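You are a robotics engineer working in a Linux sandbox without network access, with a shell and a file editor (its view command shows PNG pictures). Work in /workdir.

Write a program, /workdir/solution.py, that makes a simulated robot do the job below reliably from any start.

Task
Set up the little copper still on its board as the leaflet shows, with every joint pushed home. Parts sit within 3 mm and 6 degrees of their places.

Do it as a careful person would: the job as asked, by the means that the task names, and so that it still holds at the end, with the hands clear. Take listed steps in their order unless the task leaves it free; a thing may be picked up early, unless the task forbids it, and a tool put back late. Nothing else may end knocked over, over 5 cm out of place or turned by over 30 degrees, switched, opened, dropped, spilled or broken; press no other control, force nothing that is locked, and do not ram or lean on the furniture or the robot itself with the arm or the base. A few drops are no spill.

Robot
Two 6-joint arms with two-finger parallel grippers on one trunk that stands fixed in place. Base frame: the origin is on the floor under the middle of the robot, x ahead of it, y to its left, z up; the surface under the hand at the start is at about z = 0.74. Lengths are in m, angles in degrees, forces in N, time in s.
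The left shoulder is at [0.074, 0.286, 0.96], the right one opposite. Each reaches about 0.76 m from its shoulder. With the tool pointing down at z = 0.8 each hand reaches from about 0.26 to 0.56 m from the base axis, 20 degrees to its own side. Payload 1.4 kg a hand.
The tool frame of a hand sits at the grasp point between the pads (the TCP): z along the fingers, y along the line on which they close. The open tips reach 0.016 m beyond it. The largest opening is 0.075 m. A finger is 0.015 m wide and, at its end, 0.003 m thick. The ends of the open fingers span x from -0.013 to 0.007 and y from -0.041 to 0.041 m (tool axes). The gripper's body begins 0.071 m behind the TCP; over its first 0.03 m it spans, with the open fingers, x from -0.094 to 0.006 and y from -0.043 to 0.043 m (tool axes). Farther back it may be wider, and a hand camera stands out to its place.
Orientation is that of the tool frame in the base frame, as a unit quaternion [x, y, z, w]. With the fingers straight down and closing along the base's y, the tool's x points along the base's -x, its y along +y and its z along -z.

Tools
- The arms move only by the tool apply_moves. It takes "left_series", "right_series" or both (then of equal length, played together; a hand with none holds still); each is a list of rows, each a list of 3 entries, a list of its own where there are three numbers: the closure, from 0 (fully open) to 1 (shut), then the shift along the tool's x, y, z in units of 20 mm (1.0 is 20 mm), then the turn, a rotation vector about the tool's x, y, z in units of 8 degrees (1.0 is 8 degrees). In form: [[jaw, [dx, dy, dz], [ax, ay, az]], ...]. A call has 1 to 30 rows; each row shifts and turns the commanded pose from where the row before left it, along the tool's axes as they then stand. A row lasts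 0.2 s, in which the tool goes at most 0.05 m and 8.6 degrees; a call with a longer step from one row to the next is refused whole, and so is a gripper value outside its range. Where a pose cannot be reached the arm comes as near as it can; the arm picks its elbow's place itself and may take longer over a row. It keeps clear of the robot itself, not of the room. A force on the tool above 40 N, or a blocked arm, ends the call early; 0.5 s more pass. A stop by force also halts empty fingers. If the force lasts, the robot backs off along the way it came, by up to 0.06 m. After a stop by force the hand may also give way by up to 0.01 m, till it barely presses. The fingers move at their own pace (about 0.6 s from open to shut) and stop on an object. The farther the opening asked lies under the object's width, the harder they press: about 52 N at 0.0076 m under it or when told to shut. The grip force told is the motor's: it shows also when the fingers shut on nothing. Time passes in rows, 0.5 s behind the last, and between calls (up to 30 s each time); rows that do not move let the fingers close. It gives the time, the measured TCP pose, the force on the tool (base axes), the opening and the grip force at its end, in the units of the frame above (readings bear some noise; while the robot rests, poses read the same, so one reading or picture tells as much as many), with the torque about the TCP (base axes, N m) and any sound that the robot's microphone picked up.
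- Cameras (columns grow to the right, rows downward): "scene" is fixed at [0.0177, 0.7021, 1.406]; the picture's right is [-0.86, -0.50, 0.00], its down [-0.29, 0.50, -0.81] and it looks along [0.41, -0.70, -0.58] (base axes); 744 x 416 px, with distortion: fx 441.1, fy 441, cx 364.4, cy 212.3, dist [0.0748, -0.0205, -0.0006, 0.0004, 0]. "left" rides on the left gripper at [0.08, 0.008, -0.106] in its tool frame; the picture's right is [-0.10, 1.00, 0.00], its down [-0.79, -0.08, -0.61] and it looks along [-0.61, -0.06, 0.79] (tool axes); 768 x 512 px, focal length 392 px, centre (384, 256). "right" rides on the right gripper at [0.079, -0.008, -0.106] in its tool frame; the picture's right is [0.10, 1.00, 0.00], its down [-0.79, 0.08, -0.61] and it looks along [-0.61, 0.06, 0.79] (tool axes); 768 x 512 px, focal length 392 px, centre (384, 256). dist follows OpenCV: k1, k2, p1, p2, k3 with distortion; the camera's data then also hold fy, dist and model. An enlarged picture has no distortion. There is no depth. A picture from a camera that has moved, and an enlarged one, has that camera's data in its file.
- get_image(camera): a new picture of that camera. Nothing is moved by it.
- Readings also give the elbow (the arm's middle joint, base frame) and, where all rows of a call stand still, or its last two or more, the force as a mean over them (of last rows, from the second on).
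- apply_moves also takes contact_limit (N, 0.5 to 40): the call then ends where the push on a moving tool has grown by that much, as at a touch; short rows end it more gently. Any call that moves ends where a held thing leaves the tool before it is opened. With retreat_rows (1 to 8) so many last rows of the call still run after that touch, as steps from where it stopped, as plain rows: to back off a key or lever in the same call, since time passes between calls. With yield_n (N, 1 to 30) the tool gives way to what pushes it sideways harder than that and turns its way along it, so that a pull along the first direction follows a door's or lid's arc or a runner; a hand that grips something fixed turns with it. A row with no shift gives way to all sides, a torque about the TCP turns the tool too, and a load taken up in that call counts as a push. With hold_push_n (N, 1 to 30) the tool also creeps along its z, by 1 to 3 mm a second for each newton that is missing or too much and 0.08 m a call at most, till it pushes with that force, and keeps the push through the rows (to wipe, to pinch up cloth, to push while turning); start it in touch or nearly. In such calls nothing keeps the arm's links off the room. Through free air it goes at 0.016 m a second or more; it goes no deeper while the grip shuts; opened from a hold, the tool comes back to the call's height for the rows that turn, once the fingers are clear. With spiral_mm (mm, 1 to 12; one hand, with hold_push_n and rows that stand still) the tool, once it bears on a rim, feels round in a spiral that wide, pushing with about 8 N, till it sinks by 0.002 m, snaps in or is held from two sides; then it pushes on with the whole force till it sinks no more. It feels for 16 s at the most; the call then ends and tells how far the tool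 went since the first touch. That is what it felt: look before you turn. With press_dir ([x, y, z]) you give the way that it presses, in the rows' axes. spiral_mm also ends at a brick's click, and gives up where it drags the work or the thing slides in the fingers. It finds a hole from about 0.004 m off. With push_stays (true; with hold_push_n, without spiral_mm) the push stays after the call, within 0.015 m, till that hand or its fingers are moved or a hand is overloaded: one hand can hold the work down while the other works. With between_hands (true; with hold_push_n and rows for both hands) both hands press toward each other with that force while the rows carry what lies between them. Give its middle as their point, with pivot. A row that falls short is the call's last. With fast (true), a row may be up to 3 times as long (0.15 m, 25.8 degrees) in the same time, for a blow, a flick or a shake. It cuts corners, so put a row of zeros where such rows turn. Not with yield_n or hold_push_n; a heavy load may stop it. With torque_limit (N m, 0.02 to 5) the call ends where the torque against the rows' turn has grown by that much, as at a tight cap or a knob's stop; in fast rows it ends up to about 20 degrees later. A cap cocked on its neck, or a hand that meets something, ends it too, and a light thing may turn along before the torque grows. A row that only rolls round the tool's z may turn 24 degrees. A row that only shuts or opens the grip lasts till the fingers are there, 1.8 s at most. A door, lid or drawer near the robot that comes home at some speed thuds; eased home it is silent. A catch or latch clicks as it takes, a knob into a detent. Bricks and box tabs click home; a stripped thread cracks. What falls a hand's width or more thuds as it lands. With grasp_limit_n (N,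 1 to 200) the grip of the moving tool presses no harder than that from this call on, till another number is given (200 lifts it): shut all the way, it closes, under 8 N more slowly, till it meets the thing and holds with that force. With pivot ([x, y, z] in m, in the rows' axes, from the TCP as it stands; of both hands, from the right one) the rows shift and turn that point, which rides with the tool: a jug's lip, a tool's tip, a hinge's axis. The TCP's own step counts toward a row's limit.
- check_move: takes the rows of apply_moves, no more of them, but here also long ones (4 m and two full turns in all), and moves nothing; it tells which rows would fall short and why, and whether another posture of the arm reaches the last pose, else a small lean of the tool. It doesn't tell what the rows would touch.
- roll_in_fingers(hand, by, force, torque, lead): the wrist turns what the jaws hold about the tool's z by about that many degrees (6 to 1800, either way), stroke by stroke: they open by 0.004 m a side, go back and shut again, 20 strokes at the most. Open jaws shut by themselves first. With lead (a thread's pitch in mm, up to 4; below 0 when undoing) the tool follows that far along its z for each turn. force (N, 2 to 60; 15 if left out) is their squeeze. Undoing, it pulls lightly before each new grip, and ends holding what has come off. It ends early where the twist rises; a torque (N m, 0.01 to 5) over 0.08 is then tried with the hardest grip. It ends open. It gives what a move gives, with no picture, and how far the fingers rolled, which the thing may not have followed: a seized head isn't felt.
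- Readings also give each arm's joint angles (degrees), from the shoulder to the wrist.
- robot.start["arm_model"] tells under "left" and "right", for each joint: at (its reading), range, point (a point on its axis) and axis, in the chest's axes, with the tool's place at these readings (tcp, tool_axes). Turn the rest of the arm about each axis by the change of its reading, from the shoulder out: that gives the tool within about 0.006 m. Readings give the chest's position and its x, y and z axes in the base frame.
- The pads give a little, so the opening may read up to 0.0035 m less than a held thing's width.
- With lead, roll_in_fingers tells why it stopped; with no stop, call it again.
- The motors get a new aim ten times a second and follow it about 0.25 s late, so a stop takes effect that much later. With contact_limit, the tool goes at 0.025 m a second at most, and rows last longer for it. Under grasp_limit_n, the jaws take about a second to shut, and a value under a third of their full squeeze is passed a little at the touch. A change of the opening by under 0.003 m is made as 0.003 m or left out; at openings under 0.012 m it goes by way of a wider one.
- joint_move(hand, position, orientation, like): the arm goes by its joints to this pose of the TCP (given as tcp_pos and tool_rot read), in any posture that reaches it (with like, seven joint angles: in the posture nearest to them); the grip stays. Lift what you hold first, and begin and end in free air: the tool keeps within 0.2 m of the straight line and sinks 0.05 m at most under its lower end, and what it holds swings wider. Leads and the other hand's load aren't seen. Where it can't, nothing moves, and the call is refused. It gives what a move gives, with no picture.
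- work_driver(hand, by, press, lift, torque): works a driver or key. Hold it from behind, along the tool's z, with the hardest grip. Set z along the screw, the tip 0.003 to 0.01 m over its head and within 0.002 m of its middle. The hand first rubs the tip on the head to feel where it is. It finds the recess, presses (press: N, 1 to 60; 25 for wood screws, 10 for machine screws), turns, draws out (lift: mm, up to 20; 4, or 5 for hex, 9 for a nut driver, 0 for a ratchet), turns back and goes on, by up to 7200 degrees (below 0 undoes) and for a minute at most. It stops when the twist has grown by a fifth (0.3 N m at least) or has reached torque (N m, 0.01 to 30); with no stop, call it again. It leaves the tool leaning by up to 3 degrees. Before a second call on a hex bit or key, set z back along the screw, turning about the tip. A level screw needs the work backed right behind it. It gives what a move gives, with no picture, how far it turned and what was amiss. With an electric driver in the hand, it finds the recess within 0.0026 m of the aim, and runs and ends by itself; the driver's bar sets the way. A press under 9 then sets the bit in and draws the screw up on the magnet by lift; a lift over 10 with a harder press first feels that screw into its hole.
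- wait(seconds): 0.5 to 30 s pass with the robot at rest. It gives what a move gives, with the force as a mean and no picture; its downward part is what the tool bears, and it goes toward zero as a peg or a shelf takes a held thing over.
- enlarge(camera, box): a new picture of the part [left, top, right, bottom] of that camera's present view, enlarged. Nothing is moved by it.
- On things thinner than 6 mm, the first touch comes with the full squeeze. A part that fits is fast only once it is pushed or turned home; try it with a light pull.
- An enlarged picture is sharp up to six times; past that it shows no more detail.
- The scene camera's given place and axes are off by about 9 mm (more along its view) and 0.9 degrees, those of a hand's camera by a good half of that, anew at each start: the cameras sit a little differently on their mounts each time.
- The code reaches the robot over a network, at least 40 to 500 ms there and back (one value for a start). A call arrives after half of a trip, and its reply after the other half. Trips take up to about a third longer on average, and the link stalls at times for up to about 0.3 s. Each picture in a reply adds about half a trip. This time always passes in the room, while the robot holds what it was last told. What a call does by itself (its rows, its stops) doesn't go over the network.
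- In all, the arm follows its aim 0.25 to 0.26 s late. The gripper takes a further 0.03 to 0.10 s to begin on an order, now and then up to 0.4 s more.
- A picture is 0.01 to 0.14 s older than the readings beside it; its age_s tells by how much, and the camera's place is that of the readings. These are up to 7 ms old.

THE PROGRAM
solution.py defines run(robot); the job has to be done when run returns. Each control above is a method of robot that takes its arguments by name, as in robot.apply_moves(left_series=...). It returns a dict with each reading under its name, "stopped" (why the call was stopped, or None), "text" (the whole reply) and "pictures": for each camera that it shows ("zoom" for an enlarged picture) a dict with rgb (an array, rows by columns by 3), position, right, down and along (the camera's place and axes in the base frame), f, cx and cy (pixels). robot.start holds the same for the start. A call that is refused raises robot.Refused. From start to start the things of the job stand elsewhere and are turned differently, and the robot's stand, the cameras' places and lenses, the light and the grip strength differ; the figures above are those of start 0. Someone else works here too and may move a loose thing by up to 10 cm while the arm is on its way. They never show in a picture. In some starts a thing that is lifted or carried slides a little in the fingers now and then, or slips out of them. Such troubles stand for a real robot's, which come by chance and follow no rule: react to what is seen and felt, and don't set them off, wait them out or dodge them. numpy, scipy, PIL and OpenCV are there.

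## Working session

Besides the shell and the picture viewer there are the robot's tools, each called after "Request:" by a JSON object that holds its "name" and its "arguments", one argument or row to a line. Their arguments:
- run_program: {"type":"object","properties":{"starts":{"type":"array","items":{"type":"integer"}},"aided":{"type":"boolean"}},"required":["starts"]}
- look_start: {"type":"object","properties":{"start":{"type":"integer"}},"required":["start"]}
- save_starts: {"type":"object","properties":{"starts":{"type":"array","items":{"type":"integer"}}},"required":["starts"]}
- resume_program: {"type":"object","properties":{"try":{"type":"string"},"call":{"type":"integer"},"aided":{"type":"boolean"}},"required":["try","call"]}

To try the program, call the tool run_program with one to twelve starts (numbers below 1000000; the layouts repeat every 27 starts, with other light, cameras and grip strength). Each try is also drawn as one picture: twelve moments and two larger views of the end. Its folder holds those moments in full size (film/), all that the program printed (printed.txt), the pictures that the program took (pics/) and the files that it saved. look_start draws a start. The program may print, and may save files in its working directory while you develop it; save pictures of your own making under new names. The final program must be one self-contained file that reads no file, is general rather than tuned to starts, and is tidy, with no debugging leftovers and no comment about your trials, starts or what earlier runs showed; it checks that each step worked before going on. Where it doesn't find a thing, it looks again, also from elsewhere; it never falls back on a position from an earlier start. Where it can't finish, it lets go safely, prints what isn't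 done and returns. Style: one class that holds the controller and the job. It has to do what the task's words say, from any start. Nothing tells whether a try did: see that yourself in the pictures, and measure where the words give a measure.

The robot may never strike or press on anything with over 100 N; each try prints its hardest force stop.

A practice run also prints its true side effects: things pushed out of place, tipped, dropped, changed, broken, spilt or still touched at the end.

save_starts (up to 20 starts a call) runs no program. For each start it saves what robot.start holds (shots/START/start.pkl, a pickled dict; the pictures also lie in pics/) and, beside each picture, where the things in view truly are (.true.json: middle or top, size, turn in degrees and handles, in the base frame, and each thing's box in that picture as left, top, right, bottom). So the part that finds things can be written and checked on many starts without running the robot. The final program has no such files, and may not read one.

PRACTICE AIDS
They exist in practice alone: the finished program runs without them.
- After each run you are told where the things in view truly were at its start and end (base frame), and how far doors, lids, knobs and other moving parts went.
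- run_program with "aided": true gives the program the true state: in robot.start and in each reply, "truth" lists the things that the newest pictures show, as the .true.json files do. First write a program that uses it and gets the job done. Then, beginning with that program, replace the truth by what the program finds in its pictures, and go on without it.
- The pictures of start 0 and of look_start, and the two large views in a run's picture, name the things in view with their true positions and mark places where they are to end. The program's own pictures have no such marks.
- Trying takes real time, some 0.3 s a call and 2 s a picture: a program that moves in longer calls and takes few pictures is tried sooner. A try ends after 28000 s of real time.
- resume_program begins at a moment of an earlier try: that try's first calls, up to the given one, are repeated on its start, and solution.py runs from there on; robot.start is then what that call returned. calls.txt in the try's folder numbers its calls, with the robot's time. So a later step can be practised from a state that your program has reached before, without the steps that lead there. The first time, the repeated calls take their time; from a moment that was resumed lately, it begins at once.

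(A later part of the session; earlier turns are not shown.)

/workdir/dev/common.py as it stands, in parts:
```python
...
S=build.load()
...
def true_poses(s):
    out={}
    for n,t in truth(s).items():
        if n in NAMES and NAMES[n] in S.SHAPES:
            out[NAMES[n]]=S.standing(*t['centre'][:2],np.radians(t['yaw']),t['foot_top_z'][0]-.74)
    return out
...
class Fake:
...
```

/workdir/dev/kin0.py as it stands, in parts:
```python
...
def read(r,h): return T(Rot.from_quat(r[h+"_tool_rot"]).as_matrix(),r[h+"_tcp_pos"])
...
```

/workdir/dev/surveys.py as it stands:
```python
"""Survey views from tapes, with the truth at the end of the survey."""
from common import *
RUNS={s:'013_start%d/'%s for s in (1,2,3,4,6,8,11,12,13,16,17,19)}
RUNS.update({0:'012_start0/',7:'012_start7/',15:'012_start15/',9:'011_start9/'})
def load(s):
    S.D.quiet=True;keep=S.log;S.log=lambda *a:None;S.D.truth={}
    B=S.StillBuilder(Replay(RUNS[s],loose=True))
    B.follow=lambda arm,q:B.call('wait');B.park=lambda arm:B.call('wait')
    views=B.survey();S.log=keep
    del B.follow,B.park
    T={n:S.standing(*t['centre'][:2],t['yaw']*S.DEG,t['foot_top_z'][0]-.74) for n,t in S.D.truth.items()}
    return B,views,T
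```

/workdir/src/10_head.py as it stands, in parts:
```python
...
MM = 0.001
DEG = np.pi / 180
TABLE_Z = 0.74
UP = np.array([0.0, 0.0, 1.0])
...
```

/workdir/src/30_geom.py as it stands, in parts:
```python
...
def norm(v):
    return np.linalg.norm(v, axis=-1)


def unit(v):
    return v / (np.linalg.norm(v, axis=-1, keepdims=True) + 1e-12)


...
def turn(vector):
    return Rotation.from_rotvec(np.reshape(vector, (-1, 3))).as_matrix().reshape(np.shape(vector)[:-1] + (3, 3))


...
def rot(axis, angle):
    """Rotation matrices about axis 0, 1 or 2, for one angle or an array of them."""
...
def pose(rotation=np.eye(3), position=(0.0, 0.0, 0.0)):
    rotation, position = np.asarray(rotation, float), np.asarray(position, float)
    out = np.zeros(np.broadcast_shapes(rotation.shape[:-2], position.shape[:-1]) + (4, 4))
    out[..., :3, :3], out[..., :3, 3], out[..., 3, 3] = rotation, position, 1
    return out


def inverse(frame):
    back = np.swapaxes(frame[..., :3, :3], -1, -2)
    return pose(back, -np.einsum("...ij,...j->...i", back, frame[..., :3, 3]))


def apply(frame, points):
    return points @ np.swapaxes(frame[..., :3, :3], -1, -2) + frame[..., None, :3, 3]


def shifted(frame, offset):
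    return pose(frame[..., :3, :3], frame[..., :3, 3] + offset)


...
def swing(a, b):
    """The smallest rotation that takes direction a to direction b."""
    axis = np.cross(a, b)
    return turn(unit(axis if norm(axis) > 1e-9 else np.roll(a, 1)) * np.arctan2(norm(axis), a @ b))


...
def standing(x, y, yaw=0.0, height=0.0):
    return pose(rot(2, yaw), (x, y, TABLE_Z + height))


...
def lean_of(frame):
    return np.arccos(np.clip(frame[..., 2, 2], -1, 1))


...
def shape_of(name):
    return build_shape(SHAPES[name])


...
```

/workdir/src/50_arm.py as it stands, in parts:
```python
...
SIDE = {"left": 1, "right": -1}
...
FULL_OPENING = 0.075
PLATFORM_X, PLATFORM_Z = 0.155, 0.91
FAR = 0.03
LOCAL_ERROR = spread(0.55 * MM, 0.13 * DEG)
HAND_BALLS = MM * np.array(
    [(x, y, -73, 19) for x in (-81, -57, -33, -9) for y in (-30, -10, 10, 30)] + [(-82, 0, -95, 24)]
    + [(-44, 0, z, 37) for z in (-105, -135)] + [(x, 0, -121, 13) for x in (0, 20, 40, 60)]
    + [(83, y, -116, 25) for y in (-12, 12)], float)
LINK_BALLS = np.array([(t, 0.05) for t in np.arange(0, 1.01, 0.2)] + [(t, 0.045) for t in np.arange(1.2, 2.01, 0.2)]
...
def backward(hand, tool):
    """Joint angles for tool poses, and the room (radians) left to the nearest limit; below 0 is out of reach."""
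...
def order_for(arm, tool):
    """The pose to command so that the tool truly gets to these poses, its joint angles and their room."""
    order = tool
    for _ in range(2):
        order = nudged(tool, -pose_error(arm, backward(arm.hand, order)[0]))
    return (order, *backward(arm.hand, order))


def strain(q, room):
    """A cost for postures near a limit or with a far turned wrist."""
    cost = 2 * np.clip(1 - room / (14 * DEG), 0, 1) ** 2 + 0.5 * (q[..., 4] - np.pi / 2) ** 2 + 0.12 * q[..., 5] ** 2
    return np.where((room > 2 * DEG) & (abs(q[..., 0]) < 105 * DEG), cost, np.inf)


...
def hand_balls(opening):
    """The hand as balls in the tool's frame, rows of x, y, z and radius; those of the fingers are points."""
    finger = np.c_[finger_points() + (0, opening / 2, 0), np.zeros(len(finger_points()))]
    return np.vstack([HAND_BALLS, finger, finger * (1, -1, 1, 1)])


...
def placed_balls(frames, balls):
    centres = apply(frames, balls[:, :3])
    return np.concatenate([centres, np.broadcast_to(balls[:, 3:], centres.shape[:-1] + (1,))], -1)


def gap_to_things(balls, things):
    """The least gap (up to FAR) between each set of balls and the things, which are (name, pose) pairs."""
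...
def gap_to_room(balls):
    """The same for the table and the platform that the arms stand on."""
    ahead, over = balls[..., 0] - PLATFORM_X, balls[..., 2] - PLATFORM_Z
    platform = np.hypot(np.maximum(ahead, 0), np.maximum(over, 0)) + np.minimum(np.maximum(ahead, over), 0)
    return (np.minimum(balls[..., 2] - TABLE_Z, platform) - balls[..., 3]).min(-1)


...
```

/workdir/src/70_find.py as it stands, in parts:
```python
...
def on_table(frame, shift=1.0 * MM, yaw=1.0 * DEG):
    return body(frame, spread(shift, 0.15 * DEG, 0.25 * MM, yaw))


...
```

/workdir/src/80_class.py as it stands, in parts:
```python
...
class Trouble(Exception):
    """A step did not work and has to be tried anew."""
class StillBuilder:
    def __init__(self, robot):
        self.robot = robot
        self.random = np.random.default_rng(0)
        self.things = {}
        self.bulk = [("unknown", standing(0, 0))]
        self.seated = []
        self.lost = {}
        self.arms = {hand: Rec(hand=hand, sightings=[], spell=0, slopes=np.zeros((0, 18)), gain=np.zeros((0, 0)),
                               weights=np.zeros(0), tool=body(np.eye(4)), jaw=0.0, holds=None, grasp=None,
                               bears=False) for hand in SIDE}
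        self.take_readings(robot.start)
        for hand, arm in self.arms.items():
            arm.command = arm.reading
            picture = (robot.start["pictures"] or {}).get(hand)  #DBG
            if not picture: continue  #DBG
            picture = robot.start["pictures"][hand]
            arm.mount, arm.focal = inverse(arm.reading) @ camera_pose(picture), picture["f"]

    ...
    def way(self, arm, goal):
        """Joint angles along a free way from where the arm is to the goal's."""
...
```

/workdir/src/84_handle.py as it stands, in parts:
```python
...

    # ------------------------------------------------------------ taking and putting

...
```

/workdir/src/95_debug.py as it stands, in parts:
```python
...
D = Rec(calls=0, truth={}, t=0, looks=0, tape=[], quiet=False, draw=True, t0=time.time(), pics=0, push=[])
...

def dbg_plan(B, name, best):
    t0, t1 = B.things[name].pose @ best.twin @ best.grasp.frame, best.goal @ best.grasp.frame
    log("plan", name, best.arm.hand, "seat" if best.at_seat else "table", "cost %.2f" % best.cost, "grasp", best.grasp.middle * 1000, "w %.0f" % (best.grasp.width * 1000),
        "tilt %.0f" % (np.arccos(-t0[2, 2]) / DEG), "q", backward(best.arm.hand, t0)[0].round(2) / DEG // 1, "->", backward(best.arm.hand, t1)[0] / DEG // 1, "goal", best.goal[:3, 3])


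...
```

View /tmp/a.png

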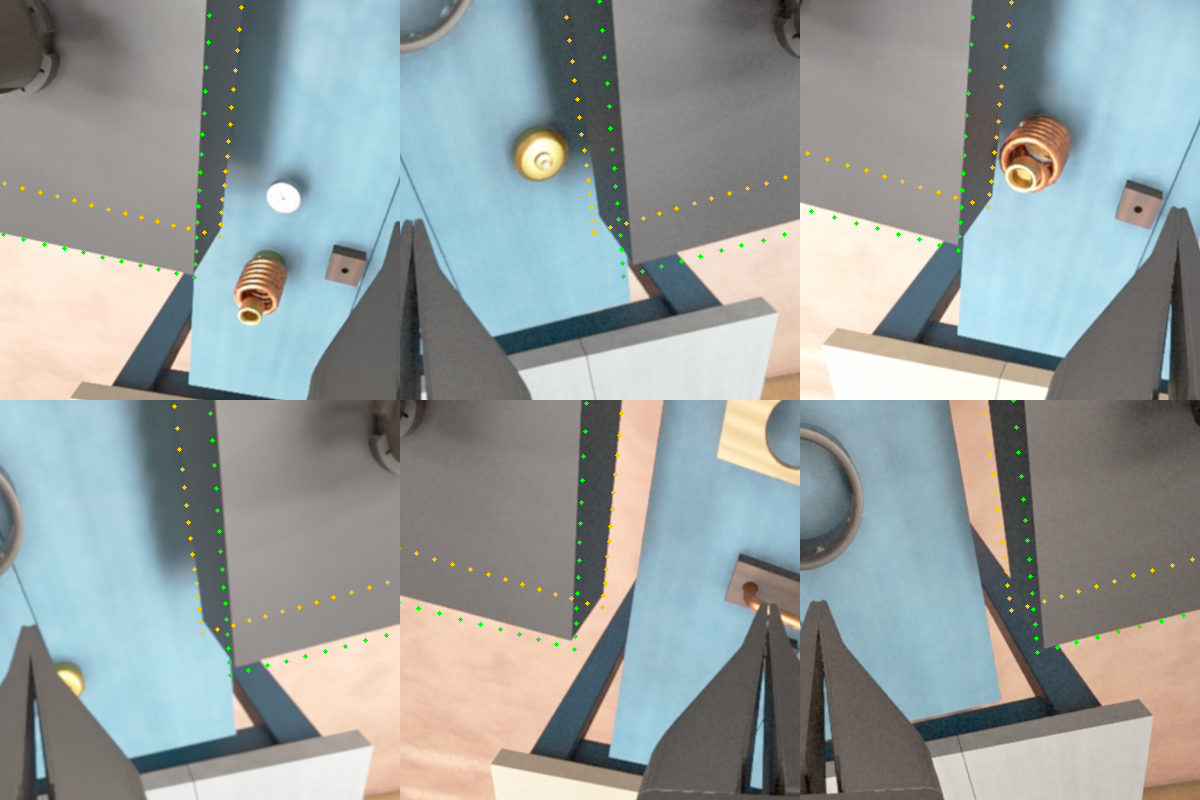

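```bash
cd /workdir; python3 - <<'E'
s=open('src/50_arm.py').read()
s=s.replace("PLATFORM_X, PLATFORM_Z = 0.155, 0.91\n","PLATFORM_MIDDLE, PLATFORM_HALF = np.array([0.0, 0.0, 0.877]), np.array([0.182, 0.402, 0.026])\n")
s=s.replace('''    ahead, over = balls[..., 0] - PLATFORM_X, balls[..., 2] - PLATFORM_Z
    platform = np.hypot(np.maximum(ahead, 0), np.maximum(over, 0)) + np.minimum(np.maximum(ahead, over), 0)
''','''    beyond = abs(balls[..., :3] - PLATFORM_MIDDLE) - PLATFORM_HALF
    platform = norm(np.maximum(beyond, 0)) + np.minimum(beyond.max(-1), 0)
''')
s=s.replace("[(83, y, -116, 25) for y in (-12, 12)]","[(83, y, -116, 22) for y in (-13, 13)]")
open('src/50_arm.py','w').write(s)
E
cat > src/60_parts.py <<'E'


# ---------------------------------------------------------------- the parts and how to hold them

def part(base, x, z, entry, over, press, grasps):
    """A part sits at (x, 0, z) on its base, the last entry mm of its way in a socket, and comes in from over mm above.

    To push it home the soft arm is sent press mm beyond. Grasps are (middle, closing direction, width, force, cost).
    """
    return Rec(base=base, seat=pose(position=(x * MM, 0, z * MM)), entry=entry * MM, over=over * MM, press=press * MM,
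               grasps=grasps)


X, Y, Z = (1, 0, 0), (0, 1, 0), (0, 0, 1)
ROUND_TUBE = [(0.151 * np.sin(a), np.cos(a), 0.989 * np.sin(a)) for a in np.arange(-75, 91, 15) * DEG]
PARTS = {
    "cup": part("board", 65, 18, 6.5, 35, 3, [((0, 0, 36), Y, 40.5, 22, 0), ((0, 0, 20), Y, 35, 22, 0.8),
                                              ((0, 0, 5), Y, 32, 22, 0.8)]),
    "burner": part("board", -65, 18, 6.5, 35, 3, [((0, 0, 14), Y, 44, 35, 0), ((0, 0, 16), Y, 44, 35, 0.3),
                                                  ((0, 0, 7), Y, 44, 35, 0.6)]),
    "stand": part("board", 65, 18, 10, 65, 3, [((0, 0, 58), Y, 58, 40, 0)]
                  + [((x, 0, z), Y, 58, 60, 0.7) for x, z in ((-30, 56), (30, 56), (-38, 20), (38, 20))]
                  + [((x, 0, 58), X, 29, 60, 0.9) for x in (-31.5, 31.5)]
                  + [((x, y, z), X, 16, 60, 1.2) for x in (-38, 38) for y, z in ((-20, 30), (20, 30), (0, 9))]
                  + [((x, y, 58), Z, 12, 60, 1.2) for x in (-17, 17) for y in (-22, 22)]),
    "furnace": part("board", -65, 18, 6.5, 58, 3, [((0, 47.5, 47), Y, 7, 60, 0), ((0, 45.5, 6), Y, 3, 60, 0.8)]),
    "tub": part("stand", 0, 56, 7.5, 32, 3, [((0, 36.5, 72.5), Y, 5, 60, 0), ((0, 0, 3), Y, 40, 60, 1.0)]),
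    "boiler": part("furnace", 0, 42, 10, 34, 4, [((0, 0, 70), Y, 56, 40, 0), ((0, 26.5, 71), Y, 3, 60, 1.5)]),
    "worm": part("tub", 0, 12, 10, 88, 6, [((0, 0, 75), Y, 21, 60, 0), ((0, 0, 45), Y, 44.5, 25, 1.0)]),
    "sieve": part("boiler", 0, 61, 15.5, 40, 4, [((0, 0, 25), Y, 14, 25, 0), ((0, 0, 2), Y, 48.4, 25, 1.0)]),
    "dome": part("boiler", 0, 68, 8, 48, 6, [((0, 0, 55), Y, 21, 60, 0), ((0, 0, 24), Y, 60, 60, 0.6)]),
    "neck": part("dome", 65, 28, 12, 36, 6, [((0, 0, 46), axis, 12, 60, 0.8 * abs(axis[2])) for axis in ROUND_TUBE]),
    "thermometer": part("neck", -43.2, 60, 13, 36, 5, [((0, 0, 18.5), Y, 30, 60, 0), ((0, 0, 21), Y, 30, 60, 0.5),
                                                       ((0, 0, 5), Y, 6.4, 60, 1.0)]),
}
FIXTURES = ["board", "pipe holder", "block"]
SYMMETRY = {"board": 1, "pipe holder": 1, "leaflet": 1, "neck": 1, "stand": 2, "block": 4}
NECK_IN_HOLDER = pose(position=(0, 0, 6 * MM))
APPROACH, LIFT, CRUISE = 0.045, 0.035, 0.105
GOOD_ENOUGH = 4.5
GRIP_DOUBT = np.diag(np.square([2.5 * MM, 1.0 * MM, 2.5 * MM, 2.5 * DEG, 5 * DEG, 2.5 * DEG]))
GRIP_DRIFT = np.diag(np.square([0.7 * MM, 0.2 * MM, 0.7 * MM, 0.3 * DEG, 1 * DEG, 0.3 * DEG]))


def twins(name, count):
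    """The turns about its own axis that leave a part as it was; count of them if it is round."""
    return pose(rot(2, np.linspace(0, 2 * np.pi, SYMMETRY.get(name, count), endpoint=False)))


def open_width(width):
    return min(width + 0.016, FULL_OPENING)


def release_width(width):
    return min(width + 0.011, FULL_OPENING)


@lru_cache(None)
def grasps_of(name):
    """The tool poses, in a part's frame, in which the fingers hold it without touching it elsewhere."""
    grasps = []
    for middle, closing, width, force, cost in PARTS[name].grasps:
        depths = [(6, 0.0), (9, 0.1), (12, 0.45)] + [(15, 1.2)] * (width > 13 and name not in SYMMETRY)
        for y in np.outer((1, -1) if name in SYMMETRY or middle[1] else (1,), closing):
            down = unit(y[2] * y - UP + (0, 1e-6, 0))
            for angle in np.arange(-180, 180, 10 if name in SYMMETRY else 5) * DEG:
                z = turn(angle * y) @ down
                axes = np.column_stack([np.cross(y, z), y, z])
                for depth, extra in depths:
                    frame = pose(axes, (middle - axes @ (-3, 0, depth)) * MM)
                    openings = (width * MM + 3 * MM, (width * MM + open_width(width * MM)) / 2, open_width(width * MM))
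                    gaps = [gap_to_things(placed_balls(frame, hand_balls(o)), [(name, np.eye(4))]) for o in openings]
                    if gaps[0] > -0.8 * MM and min(gaps[1:]) > 1.2 * MM:
                        grasps.append(Rec(frame=frame, width=width * MM, force=force, middle=np.array(middle) * MM,
                                          cost=cost + extra + 0.5 * (1 + z[2])))
    return grasps


@lru_cache(None)
def resting_poses(name):
    """The poses, round the origin and at height 0, in which a part can lie on a table; upright comes first."""
    shape = shape_of(name)
    downs = {"stand": [-UP, UP, X, Y], "neck": [Y, np.negative(Y)]}.get(name, [-UP])
    if name not in SYMMETRY:
        around = -rot(1, np.arange(20, 181) * DEG)[:, :, 2]
        height = ((shape.skin - shape.skin.mean(0)) @ around.T).max(0)
        downs = downs + [around[k] for k in range(5, len(around)) if k == k - 5 + height[k - 5:k + 6].argmin()]
    frames = [pose(swing(np.array(down), -UP) if down[2] < 0.9999 else rot(0, np.pi)) for down in downs]
    return [shifted(f, -np.r_[apply(f, shape.middle[None])[0, :2], apply(f, shape.skin)[:, 2].min()]) for f in frames]


def cheapest_route(start, seat, stops, own):
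    """The cheapest way, with up to three stops, as far as the costs at its places are known.

    Gives its cost and its legs: (hand's number, grasp's number, place to take from, place to put).
    """
    puts, takes = (np.array([seat.least] + [stop[k].least for stop in stops]) for k in (0, 1))
    fees = np.array([np.inf] + [stop[2] for stop in stops])
    remaining = [np.r_[0.0, np.full(len(stops), np.inf)]]
    onward = [own + puts[0]]
    for _ in range(3 if stops else 0):
        remaining.append(np.r_[0.0, (fees + (takes + onward[-1]).min((1, 2)))[1:]])
        onward.append(own + (puts + remaining[-1][:, None, None]).min(0))
    cost, place, legs = (start.least + onward[-1]).min(), start, []
    while np.isfinite(cost) and place is not None:
        hand, grasp = np.unravel_index((place.least + onward.pop()).argmin(), place.least.shape)
        put, take, _ = ([(seat, None, 0)] + stops)[(puts[:, hand, grasp] + remaining.pop()).argmin()]
        legs.append((hand, grasp, place, put))
        place = take
    return cost, legs
E
cat > src/83_plan.py <<'E'

    # ------------------------------------------------------------ choosing grasps

    def place(self, name, frame, grasps, over=LIFT, rough=False):
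        """A pose of a part, with a cost for each hand, twin and grasp; nearness to things is added when it matters."""
        frames = frame @ twins(name, 12 if rough else 36)
        tools = frames[:, None] @ np.array([grasp.frame for grasp in grasps])
        costs = np.full((2,) + tools.shape[:2], np.inf, np.float32)
        tip = np.array([open_width(grasp.width) / 2 for grasp in grasps]) * abs(tools[..., 2, 1]) - 0.016 * tools[..., 2, 2]
        likely = (tools[..., 2, 2] < 0.6) & (tools[..., 2, 3] - tip > TABLE_Z)
        likely[likely] = gap_to_room(placed_balls(tools[likely], HAND_BALLS[[0, 3, 12, 15, -2, -1]])) > 0
        tools = tools[likely]
        for cost, arm in zip(costs, self.arms.values()):
            if len(tools):
                posture = backward(arm.hand, tools) if rough else order_for(arm, tools)[1:]
                tried = [2 * np.exp(-np.square((tools - tool) * (2, 2, 2, 20)).sum((1, 2))) for tool in arm.failures]
                cost[likely] = strain(*posture) + 2 * tools[:, 2, 1] ** 2 + sum(tried)
        return Rec(name=name, frames=frames, costs=costs, least=costs.min(1), checked=np.isinf(costs), over=over)

    def nearness(self, arm, tools, opening, obstacles):
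        """A cost for the nearness to things and limits on a way of the tool."""
        _, q, room = order_for(arm, tools)
        if (room < 2 * DEG).any() or (gap := self.gaps(arm, q, tools, opening, obstacles, alone=True).min()) < 1.2 * MM:
            return np.inf
        return 0.8 * np.clip(1 - gap / 0.009, 0, 1) ** 2 + 0.25 * strain(q, room).max()

    def way_in(self, arm, tool, opening, obstacles):
        """Where the open fingers best come from to a grasp, from above or from behind: its cost and direction."""
        above = unit(UP - tool[2, 1] * tool[:3, 1] - 0.15 * tool[:3, 2])
        best = (np.inf, above)
        for fee, direction in ((0.0, above), (0.3, unit(above - tool[:3, 2])), (0.4, -tool[:3, 2])):
            if fee < best[0]:
                tools = shifted(tool, np.outer((0, 0.008, 0.02, APPROACH), direction))
                best = min(best, (fee + self.nearness(arm, tools, opening, obstacles), direction), key=lambda way: way[0])
        return best

    def check_grasp(self, place, hand, grasps, number):
        """Adds the cost of nearness for a grasp's best twin at a place. Gives whether that was still to do."""
        index = (hand, place.costs[hand, :, number].argmin(), number)
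        if place.checked[index]:
            return False
        arm, grasp, frame = list(self.arms.values())[hand], grasps[number], place.frames[index[1]]
        tool, obstacles = frame @ grasp.frame, self.obstacles([place.name])
        cost = self.nearness(arm, shifted(tool, np.outer((0, 0.5, 1), place.over * UP)), grasp.width, obstacles)
        if np.isfinite(cost):
            opening = open_width(grasp.width) if place.over == LIFT else release_width(grasp.width)
            cost += self.way_in(arm, tool, opening, obstacles + [(place.name, frame)])[0]
        place.costs[index] += cost
        place.checked[index], place.least[hand, number] = True, place.costs[hand, :, number].min()
        return True

    def seat_of(self, name):
        """The pose that a part has to end in."""
        if name == "neck":
            ends = [apply(self.things[n].pose, np.array([[0, 0, z * MM]]))[0] for n, z in (("dome", 49), ("worm", 70))]
            along = ends[1] - ends[0]
            return pose(rot(2, np.arctan2(along[1], along[0])), np.r_[np.mean(ends, 0)[:2], ends[0][2] - 21 * MM])
        return self.things[PARTS[name].base].pose @ PARTS[name].seat

    def free_spots(self, name):
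        """Places on the table, handy for the arms, where a part may be put down for a new grasp."""
        spots = np.array([(x, y, TABLE_Z) for x in np.arange(0.3, 0.6, 0.02) for y in np.arange(-0.5, 0.51, 0.02)])
        balls = np.c_[spots + 0.015 * UP, np.full(len(spots), shape_of(name).radius + 0.005)]
        gap = gap_to_things(balls[:, None], self.obstacles([name]))
        chosen = []
        for wish in [(x, y) for x in (0.34, 0.48) for y in (-0.35, -0.15, 0.0, 0.15, 0.35)]:
            cost = np.where(gap > 0.005, norm(spots[:, :2] - wish) - 3 * gap, np.inf)
            if cost.min() < 0.1 and all(norm(spots[cost.argmin()] - spot) > 0.05 for spot in chosen):
                chosen.append(spots[cost.argmin()])
        return chosen

    def stops_for(self, name, grasps):
        """The ways to lay a part on the table and take it anew: (place to put it, place to take it, fee)."""
        stops = []
        for spot in self.free_spots(name):
            for rest in resting_poses(name):
                level = lean_of(rest) % np.pi < 0.01
                for yaw in np.arange(0, 1 if level and name not in SYMMETRY else 360, 45) * DEG:
                    frame = standing(*spot[:2], yaw) @ rest
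                    put = take = self.place(name, frame, grasps, rough=True)
                    if name == "neck":
                        put = self.place(name, shifted(frame, 0.01 * UP), grasps, rough=True)
                    stops.append((put, take, 2.0 if level else 3.5))
        return stops

    def plan(self, name):
        """Chooses hand and grasp for a part, and where to put it: on its seat, or on the table to take it anew."""
        thing, arms, grasps = self.things[name], list(self.arms.values()), grasps_of(name)
        holders = [k for k, arm in enumerate(arms) if arm.holds]
        if holders:
            grasps = grasps + [Rec(**{**vars(arms[holders[0]].grasp), "frame": inverse(thing.mean)})]
        start = self.place(name, thing.pose, grasps)
        if holders:
            start.checked[:], start.least[:], start.least[holders[0], -1] = True, np.inf, 0.0
        seat, stops = self.place(name, self.seat_of(name), grasps, PARTS[name].over + MM), None
        own = np.array([grasp.cost for grasp in grasps], np.float32)
        for _ in range(6000):
            cost, legs = cheapest_route(start, seat, stops or [], own)
            if cost > GOOD_ENOUGH and stops is None:
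                stops = self.stops_for(name, grasps)
            elif not any([self.check_grasp(place, hand, grasps, number) for hand, number, *places in legs for place in places]):
                break
        if not legs:
            raise Trouble(f"no grasp takes the {name} to its place")
        hand, number, _, put = legs[0]
        first, last = (place.frames[place.costs[hand, :, number].argmin()] for place in (start, put))
        plan = Rec(arm=arms[hand], grasp=grasps[number], twin=inverse(thing.pose) @ first, goal=last, at_seat=put is seat)
        dbg_plan(self, name, plan, cost, legs, _)  #DBG
        return plan
E
python3 - <<'E'
s=open('/workdir/src/84_handle.py').read()
i=s.index("    # ------------------------------------------------------------ taking and putting")
open('/workdir/src/84_handle.py','w').write("\n"+s[i:])
s=open('/workdir/src/83_plan.py').read()
s=s.replace("        for _ in range(6000):","        for count in range(6000):").replace("cost, legs, _)  #DBG","cost, legs, count)  #DBG")
open('/workdir/src/83_plan.py','w').write(s)
s=open('/workdir/src/95_debug.py').read()
s=s.replace('def dbg_plan(B, name, best):','def dbg_plan(B, name, best, cost, legs, count):').replace('"cost %.2f" % best.cost,','"cost %.2f legs %d its %d" % (cost, len(legs), count),').replace('"goal", best.goal[:3, 3])','"goal", best.goal[:3, 3], "lean %.0f" % (lean_of(best.goal) / DEG))')
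open('/workdir/src/95_debug.py','w').write(s)
s=open('/workdir/src/80_class.py').read()
s=s.replace("bears=False) for hand in SIDE}","bears=False, failures=[]) for hand in SIDE}")
open('/workdir/src/80_class.py','w').write(s)
E
cat > dev/t_plan.py <<'E'
from common import *
S.D.quiet=True
def scene(s):
    B=S.StillBuilder(Fake(s));T=true_poses(s)
    if os.path.exists('/workdir/dev/T%d.pkl'%s): T=pickle.load(open('/workdir/dev/T%d.pkl'%s,'rb'))
    B.things={n:S.on_table(M) for n,M in T.items() if n in S.PARTS or n in S.FIXTURES};B.bulk=[('leaflet',T['leaflet'])] if 'leaflet' in T else []
    return B
def route(B,n,show=False):
    out=[];t=time.time()
    S.dbg_plan=lambda B,name,best,cost,legs,count:out.append('%s%.1f/%d/%d'%(best.arm.hand[0],cost,len(legs),count)+('(%.0f)'%(S.lean_of(best.goal)/S.DEG) if not best.at_seat else ''))
    for k in range(5):
        try: p=B.plan(n)
        except S.Trouble as e: out.append('FAIL');break
        B.things[n]=S.on_table(S.shifted(p.goal,-0.01*S.UP*(n=='neck')))
        if p.at_seat: break
    return '>'.join(out)+(' [%.0fs]'%(time.time()-t) if time.time()-t>4 else '')
if __name__=='__main__':
  for s in map(int,sys.argv[1:]):
    B=scene(s);line=[]
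    for n in S.PARTS:
        if n in B.things: line.append(n[:4]+' '+route(B,n))
        B.things[n]=S.on_table(B.seat_of(n))
    print(s,'; '.join(line),flush=True)
E
cd dev; cat > t2.py <<'E'
from surveys import *
for s in RUNS:
    B,views,T=load(s);pickle.dump(T,open('T%d.pkl'%s,'wb'))
for n in S.PARTS:
    t=time.time();print(n,len(S.grasps_of(n)),'%.1fs'%(time.time()-t),[round(S.lean_of(r)/S.DEG) for r in S.resting_poses(n)])
E
python3 t2.py; (python3 t_plan.py 0 1 2 3 4 5 6 7 8 9 > /tmp/o1 & python3 t_plan.py 10 11 12 13 14 15 16 17 18 19 > /tmp/o2; wait); cat /tmp/o1 /tmp/o2
```

```text
cup 785 0.3s [0, 84, 180]
burner 864 0.3s [0, 90, 140, 180]
stand 1686 1.8s [0, 180, 90, 90]
furnace 124 0.3s [0, 85, 180]
tub 53 0.3s [0, 88, 180]
boiler 101 0.3s [0, 74, 125, 180]
worm 409 0.3s [0, 90, 180]
sieve 448 0.2s [0, 121, 180]
dome 351 0.2s [0, 57, 122, 180]
neck 1359 2.9s [90, 90]
thermometer 593 0.3s [0, 47, 180]
0 cup r0.2/1/147; burn l1.5/1/1130 [7s]; stan r0.7/1/30; furn r0.4/1/447; tub r0.4/1/274; boil l0.6/1/144; worm r1.0/1/141; siev l0.1/1/77; dome l0.9/1/222; neck r0.6/1/8; ther r0.4/1/74
1 cup r0.2/1/43; burn r1.0/1/2141 [14s]; stan r0.2/1/8; furn l0.4/1/377; tub r0.4/1/163; boil l0.9/1/92; worm r0.7/1/241; siev l0.2/1/34; dome r1.1/1/106; neck r0.1/1/7; ther r0.3/1/74
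2 cup r0.2/1/65; burn l2.5/1/282; stan r0.9/1/26; furn r0.4/1/205; tub r0.4/1/180; boil l0.7/1/136; worm r1.0/1/164; siev l0.2/1/65; dome l0.9/1/215; neck r13.9/2/334(90)>l5.6/1/21 [4s]; ther r1.7/1/356
3 cup r0.2/1/144; burn r1.1/1/2679 [17s]; stan r0.3/1/14; furn l0.3/1/474 [4s]; tub r0.4/1/132; boil l0.8/1/74; worm r1.0/1/139; siev l0.2/1/50; dome l1.1/1/217; neck r0.6/1/5; ther r0.4/1/81
4 cup r0.2/1/114; burn r1.5/1/1209 [7s]; stan r0.6/1/8; furn l0.4/1/224; tub r0.4/1/271; boil l1.0/1/60; worm r0.7/1/399 [4s]; siev l0.3/1/32; dome r1.0/1/141; neck r1.8/1/5; ther r0.3/1/87
5 cup r0.2/1/138; burn r2.2/1/1747 [9s]; stan r1.7/1/336; furn l0.4/1/442; tub r0.4/1/281; boil l0.6/1/144; worm r0.7/1/343; siev l0.1/1/89; dome l0.8/1/255; neck r0.9/1/16; ther r1.8/1/250
6 cup r0.2/1/62; burn l1.1/1/1466 [10s]; stan l1.5/1/34; furn l0.3/1/410; tub r0.4/1/158; boil l0.6/1/123; worm l0.7/1/193; siev l0.2/1/33; dome l0.8/1/204; neck r0.9/1/12; ther r4.3/1/6
7 cup r0.2/1/164; burn r1.4/1/1598 [10s]; stan r0.4/1/20; furn r0.3/1/486 [4s]; tub r0.4/1/274; boil l0.6/1/168; worm r0.6/1/362; siev l0.7/1/149; dome l0.8/1/210; neck r0.8/1/4; ther r0.4/1/76
8 cup r0.2/1/99; burn l1.0/1/1689 [11s]; stan r0.4/1/8; furn l0.4/1/455 [4s]; tub r0.6/1/109; boil l0.8/1/66; worm r3.8/2/1253(0)>r0.7/1/402 [12s]; siev l0.1/1/95; dome r0.9/1/257; neck r0.7/1/10; ther l0.3/1/181
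9 cup r0.2/1/44; burn l1.3/1/1080 [7s]; stan r1.1/1/14; furn r0.3/1/459; tub r0.6/1/93; boil l0.9/1/66; worm r0.9/1/168; siev l0.2/1/42; dome l0.9/1/132; neck r3.4/1/17; ther r0.3/1/69
10 cup r0.2/1/79; burn l1.3/1/1318 [9s]; stan r0.9/1/8; furn l0.4/1/235; tub r0.4/1/277; boil l0.9/1/59; worm r0.7/1/413 [4s]; siev r0.2/1/55; dome l0.9/1/127; neck r3.5/1/8; ther r0.2/1/134
11 cup r0.2/1/69; burn l1.1/1/2156 [14s]; stan r1.2/1/32; furn l0.3/1/341; tub r0.4/1/266; boil l0.8/1/70; worm r0.9/1/148; siev l0.2/1/53; dome r0.8/1/237; neck FAIL; ther l0.4/1/70
12 cup r0.2/1/29; burn l2.4/1/126; stan r0.5/1/6; furn r0.3/1/536 [5s]; tub r0.8/1/52; boil l0.8/1/68; worm l1.1/1/169; siev l0.2/1/69; dome l0.9/1/139; neck r14.0/2/424(90)>r6.0/1/6 [5s]; ther r0.3/1/118
13 cup r0.2/1/40; burn l1.1/1/2009 [14s]; stan r0.2/1/12; furn l0.4/1/312; tub r0.4/1/274; boil l0.7/1/75; worm r0.7/1/463 [5s]; siev l0.2/1/58; dome l0.9/1/203; neck r0.2/1/4; ther r0.3/1/141
14 cup r0.2/1/156; burn l1.1/1/1548 [11s]; stan r0.4/1/16; furn l0.3/1/377; tub r0.4/1/272; boil l0.7/1/101; worm r0.6/1/353; siev l1.2/1/40; dome l1.7/1/169; neck r0.4/1/7; ther r0.2/1/97
15 cup r0.2/1/68; burn l1.0/1/1414 [9s]; stan r0.5/1/10; furn l0.3/1/414; tub r0.6/1/105; boil l0.7/1/95; worm r0.7/1/224; siev l0.1/1/77; dome l0.9/1/202; neck r0.8/1/8; ther l0.3/1/111
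16 cup r0.3/1/59; burn l1.1/1/1803 [11s]; stan FAIL; furn l0.3/1/387; tub r0.5/1/114; boil l0.7/1/72; worm r0.9/1/265; siev l0.2/1/54; dome l0.9/1/200; neck r13.9/2/162(90)>l6.1/1/10; ther r0.3/1/98
17 cup r0.2/1/44; burn r1.0/1/2076 [12s]; stan r2.3/1/78; furn r0.3/1/414; tub r0.6/1/102; boil l0.9/1/61; worm r0.9/1/170; siev r0.3/1/57; dome l0.9/1/174; neck r5.1/1/8; ther r0.5/1/61
18 cup r0.2/1/42; burn l1.1/1/1649 [11s]; stan r0.4/1/14; furn r0.3/1/616 [5s]; tub l0.7/1/94; boil l0.7/1/97; worm r0.7/1/259; siev l0.2/1/43; dome l0.9/1/334; neck r0.4/1/6; ther r0.3/1/90
19 cup r0.2/1/51; burn l1.2/1/1400 [9s]; stan l2.5/1/50; furn l0.5/1/310; tub r1.0/1/43; boil r0.7/1/107; worm r0.7/1/255; siev l0.2/1/51; dome l0.9/1/181; neck r14.7/2/157(90)>l5.8/1/17; ther r0.2/1/111
```

```bash
cd /workdir; wc -l src/*.py dev/*.py; cat src/10_head.py src/20_shapes.py
```

```text
    20 src/10_head.py
    80 src/20_shapes.py
   279 src/30_geom.py
   286 src/40_vision.py
   241 src/50_arm.py
   110 src/60_parts.py
   102 src/70_find.py
   281 src/80_class.py
   115 src/82_survey.py
   109 src/83_plan.py
   115 src/84_handle.py
    32 src/86_job.py
   169 src/95_debug.py
    23 dev/build.py
    36 dev/collect.py
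    58 dev/common.py
    13 dev/grab.py
    45 dev/hough.py
    46 dev/kin0.py
     9 dev/ortho.py
    27 dev/plot_layouts.py
    20 dev/r1.py
     8 dev/r2.py
    40 dev/r_finger.py
    21 dev/r_show.py
     4 dev/r_survey.py
   111 dev/refine.py
    13 dev/sheet.py
    13 dev/show_hand.py
    34 dev/show_parts.py
    12 dev/surveys.py
     9 dev/t.py
     5 dev/t2.py
    42 dev/t_arm.py
    38 dev/t_cover.py
    13 dev/t_finger.py
    43 dev/t_gp.py
    23 dev/t_plan.py
    28 dev/t_poses.py
    19 dev/t_scene.py
    23 dev/t_why.py
     7 dev/truth.py
  2722 total
"""Sets up the copper still on its board, in the order of the leaflet.

The arms' readings are only roughly right, so the work is guided by sight: shape models
of the parts are fitted to the edges in the pictures, together with the cameras' poses.
One hand holds a part while the other hand's camera watches it being lined up.
"""
from functools import lru_cache
from types import SimpleNamespace as Rec

import cv2
import numpy as np
from scipy.linalg import block_diag
from scipy.spatial import ConvexHull
from scipy.spatial.transform import Rotation

MM = 0.001
DEG = np.pi / 180
TABLE_Z = 0.74
UP = np.array([0.0, 0.0, 1.0])
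BALL = np.array([v / np.linalg.norm(v) for v in np.mgrid[-1:2, -1:2, -1:2].reshape(3, -1).T if v.any()])

# Shapes, in mm, with the origin under the middle of the foot. A lathe is (centre, outline as
# radius and height, rounding of its edges); a box is (low corner, high corner, rounding).
SHAPES = {
    "board": [
        ("box", (-128, -62, 0), (128, 62, 16.6), 1.8),
        ("lathe", (-65, 0), [(52.1, 16), (52.1, 24.5), (49.4, 24.5), (48, 22.7), (48, 16)], 0.3),
        ("lathe", (-65, 0), [(26.1, 16), (26.1, 24.5), (24.1, 24.5), (22.9, 22.8), (22.9, 16)], 0.3),
        ("lathe", (65, 0), [(20.1, 16), (20.1, 24.5), (18.1, 24.5), (16.9, 22.9), (16.9, 16)], 0.3),
        ("lathe", (27, 0), [(0, 16), (4, 16), (4, 25.7), (2, 28), (0, 28)], 0.3),
        ("lathe", (103, 0), [(0, 16), (4, 16), (4, 25.7), (2, 28), (0, 28)], 0.3)],
    "burner": [
        ("lathe", (0, 0), [(0, 0), (21, 0), (22, 1), (22, 19), (17, 23), (7, 23), (7, 29), (3, 29), (3, 35), (0, 35)], 0.3)],
    "cup": [
        ("lathe", (0, 0), [(0, 0), (15.2, 0), (16, 1), (16, 8), (19.8, 40.4), (20.4, 40.4), (20.4, 42.3), (16.4, 42.3),
                           (16.4, 40), (13, 4), (0, 4)], 0.4)],
    "furnace": [
        ("lathe", (0, 0), [(44, 0), (46, 0), (47, 1), (47, 46), (51, 46), (51, 52), (46, 52), (44, 50.2)], 0.5)],
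    "stand": [
        ("box", (-46, -29, 52), (46, 29, 64), 0.7),
        ("box", (-46, -29, 0), (-30, 29, 52), 0.7),
        ("box", (30, -29, 0), (46, 29, 52), 0.7),
        ("hole", (0, 0), [(20.8, 52), (22, 52), (22, 64), (20.8, 64)], 0.2)],
    "boiler": [
        ("lathe", (0, 0), [(0, 0), (41, 0), (43, 2), (43, 8), (48, 8), (48, 11), (50.2, 17.3), (52.5, 24.3), (53.4, 30.2),
                           (52.3, 36.5), (50.1, 43.6), (47, 48.7), (41.8, 53.4), (35, 58.5), (28, 63), (28, 76), (25, 76),
                           (25, 60.6), (20, 60.6), (20, 58), (48, 40), (40, 4), (0, 4)], 0.4)],
    "tub": [
        ("lathe", (0, 0), [(0, 0), (18.5, 0), (20, 1.5), (20, 7.4), (36.8, 7.4), (36.8, 73.5), (39, 73.5), (39, 76.9),
                           (34, 76.9), (34, 11.3), (5, 11.3), (5, 20.2), (3.3, 21.9), (0, 21.9)], 0.4)],
    "sieve": [
        ("lathe", (0, 0), [(0, 0), (23.2, 0), (24.2, 1), (24.2, 3.3), (23.2, 4.1), (4, 4.1), (4, 18), (7, 18), (7, 31.9),
                           (0, 31.9)], 0.3)],
    "worm": [
        ("lathe", (0, 0), [(5.5, 0), (18, 0), (18, 12), (5.5, 12)], 0.4),
        ("coil", (0, 0), [(14.5, 16), (22.2, 16), (22.2, 63), (14.5, 63)], 3.5),
        ("lathe", (0, 0), [(0, 67), (10.5, 67), (10.5, 82.2), (8.4, 82.2), (6.5, 80.3), (6.5, 70), (0, 70)], 0.4)],
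    "dome": [
        ("lathe", (0, 0), [(21, 0), (23.2, 0), (24.5, 1.3), (24.5, 8), (29, 8), (29, 11), (25, 11), (27.7, 15.2),
                           (29.5, 19.6), (30, 23.6), (29.1, 28.6), (27.6, 33.4), (24.8, 37.6), (19.5, 42), (10.5, 49),
                           (10.5, 61), (8.4, 61), (6.5, 59.1), (6.5, 49), (0, 49), (0, 45), (21, 30)], 0.4)],
    "neck": [
        ("lathe", (-65, 0), [(0, 21), (5, 21), (6, 22), (6, 33), (0, 33)], 0.3),
        ("lathe", (65, 0), [(0, 0), (5, 0), (6, 1), (6, 12), (0, 12)], 0.3),
        ("tube", [(-65, 33), (-65, 43), (-64, 49.5), (-59.8, 53.9), (-53, 54.1), (55.1, 37.6), (61.1, 34.3), (64.3, 28.2),
                  (65, 22), (65, 12)], 6.0),
        ("lathe", (-43.2, 0), [(0, 53), (7, 53), (7, 72.9), (5, 72.9), (3.5, 71.5), (3.5, 60), (0, 60)], 0.3)],
    "thermometer": [
        ("lathe", (0, 0), [(0, 0), (2.4, 0), (3.2, 0.8), (3.2, 13), (15, 13), (15, 24), (0, 24)], 0.5)],
    "pipe holder": [
        ("box", (-84, -22, 0), (84, 22, 18), 0.7),
        ("box", (-84, -22, 18), (-46, 22, 39), 0.7)],
    "block": [
        ("box", (-18, -18, 0), (18, 18, 18), 0.7),
        ("hole", (0, 0), [(4, 4), (5.5, 4), (5.5, 18), (4, 18)], 0.2)],
    "leaflet": [
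        ("hull", [(x, y, z) for x in (-210, 210) for y, z in ((-96, 0), (90, 0), (90, 265), (65, 265))], 0.0)],
    "bottle": [
        ("lathe", (0, 0), [(0, 0), (36, 0), (36, 170), (0, 170)], 1.0)],
    "bottles": [
        ("lathe", centre, [(0, 0), (48, 0), (48, 200), (28, 280), (0, 280)], 1.0) for centre in ((0, 0), (18, 90))],
    "unknown": [
        ("box", (150, -900, 0), (900, 900, 100), 0.0),
        ("box", (660, -900, 100), (900, 900, 280), 0.0)],
    "palm": [
        ("box", (-96, -44, -85), (6, 44, -59), 0.0),
        ("box", (-94, -16, -104), (-70, 16, -85), 0.0),
        ("lathe", (-44, 0), [(0, -196), (30, -196), (30, -85), (0, -85)], 0.0)],
    "lens": [
        ("box", (-15, -12, -127), (75, 12, -115), 0.0),
        ("box", (68, -22, -131), (97, 22, -102), 0.0)],
}

# A finger, in the tool's axes with its pad at y = 0: cross-sections as (z, x back, x front, y inner, y outer).
FINGER = [(16, -6.8, 3.6, 0.0, 2.6), (13, -9.7, 5.0, 0.0, 2.8), (6, -15.7, 5.2, 0.0, 3.8), (-2, -21.7, 5.5, 0.0, 5.1),
          (-12, -29.3, 5.5, 0.3, 6.9), (-22, -37.0, 6.0, 0.7, 10.5), (-32, -51.6, 6.0, 1.0, 14.8),
          (-42, -75.0, 6.0, 1.5, 19.1), (-50, -97.0, 6.0, 2.0, 22.1), (-59, -98.0, 6.0, 2.0, 23.5)]
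for _name, _sign in (("finger+", 1), ("finger-", -1)):
    SHAPES[_name] = [("hull", [(x, _sign * y, s[0]) for s in pair for x in s[1:3] for y in s[3:5]], 0.0)
                     for pair in zip(FINGER, FINGER[1:])]
```

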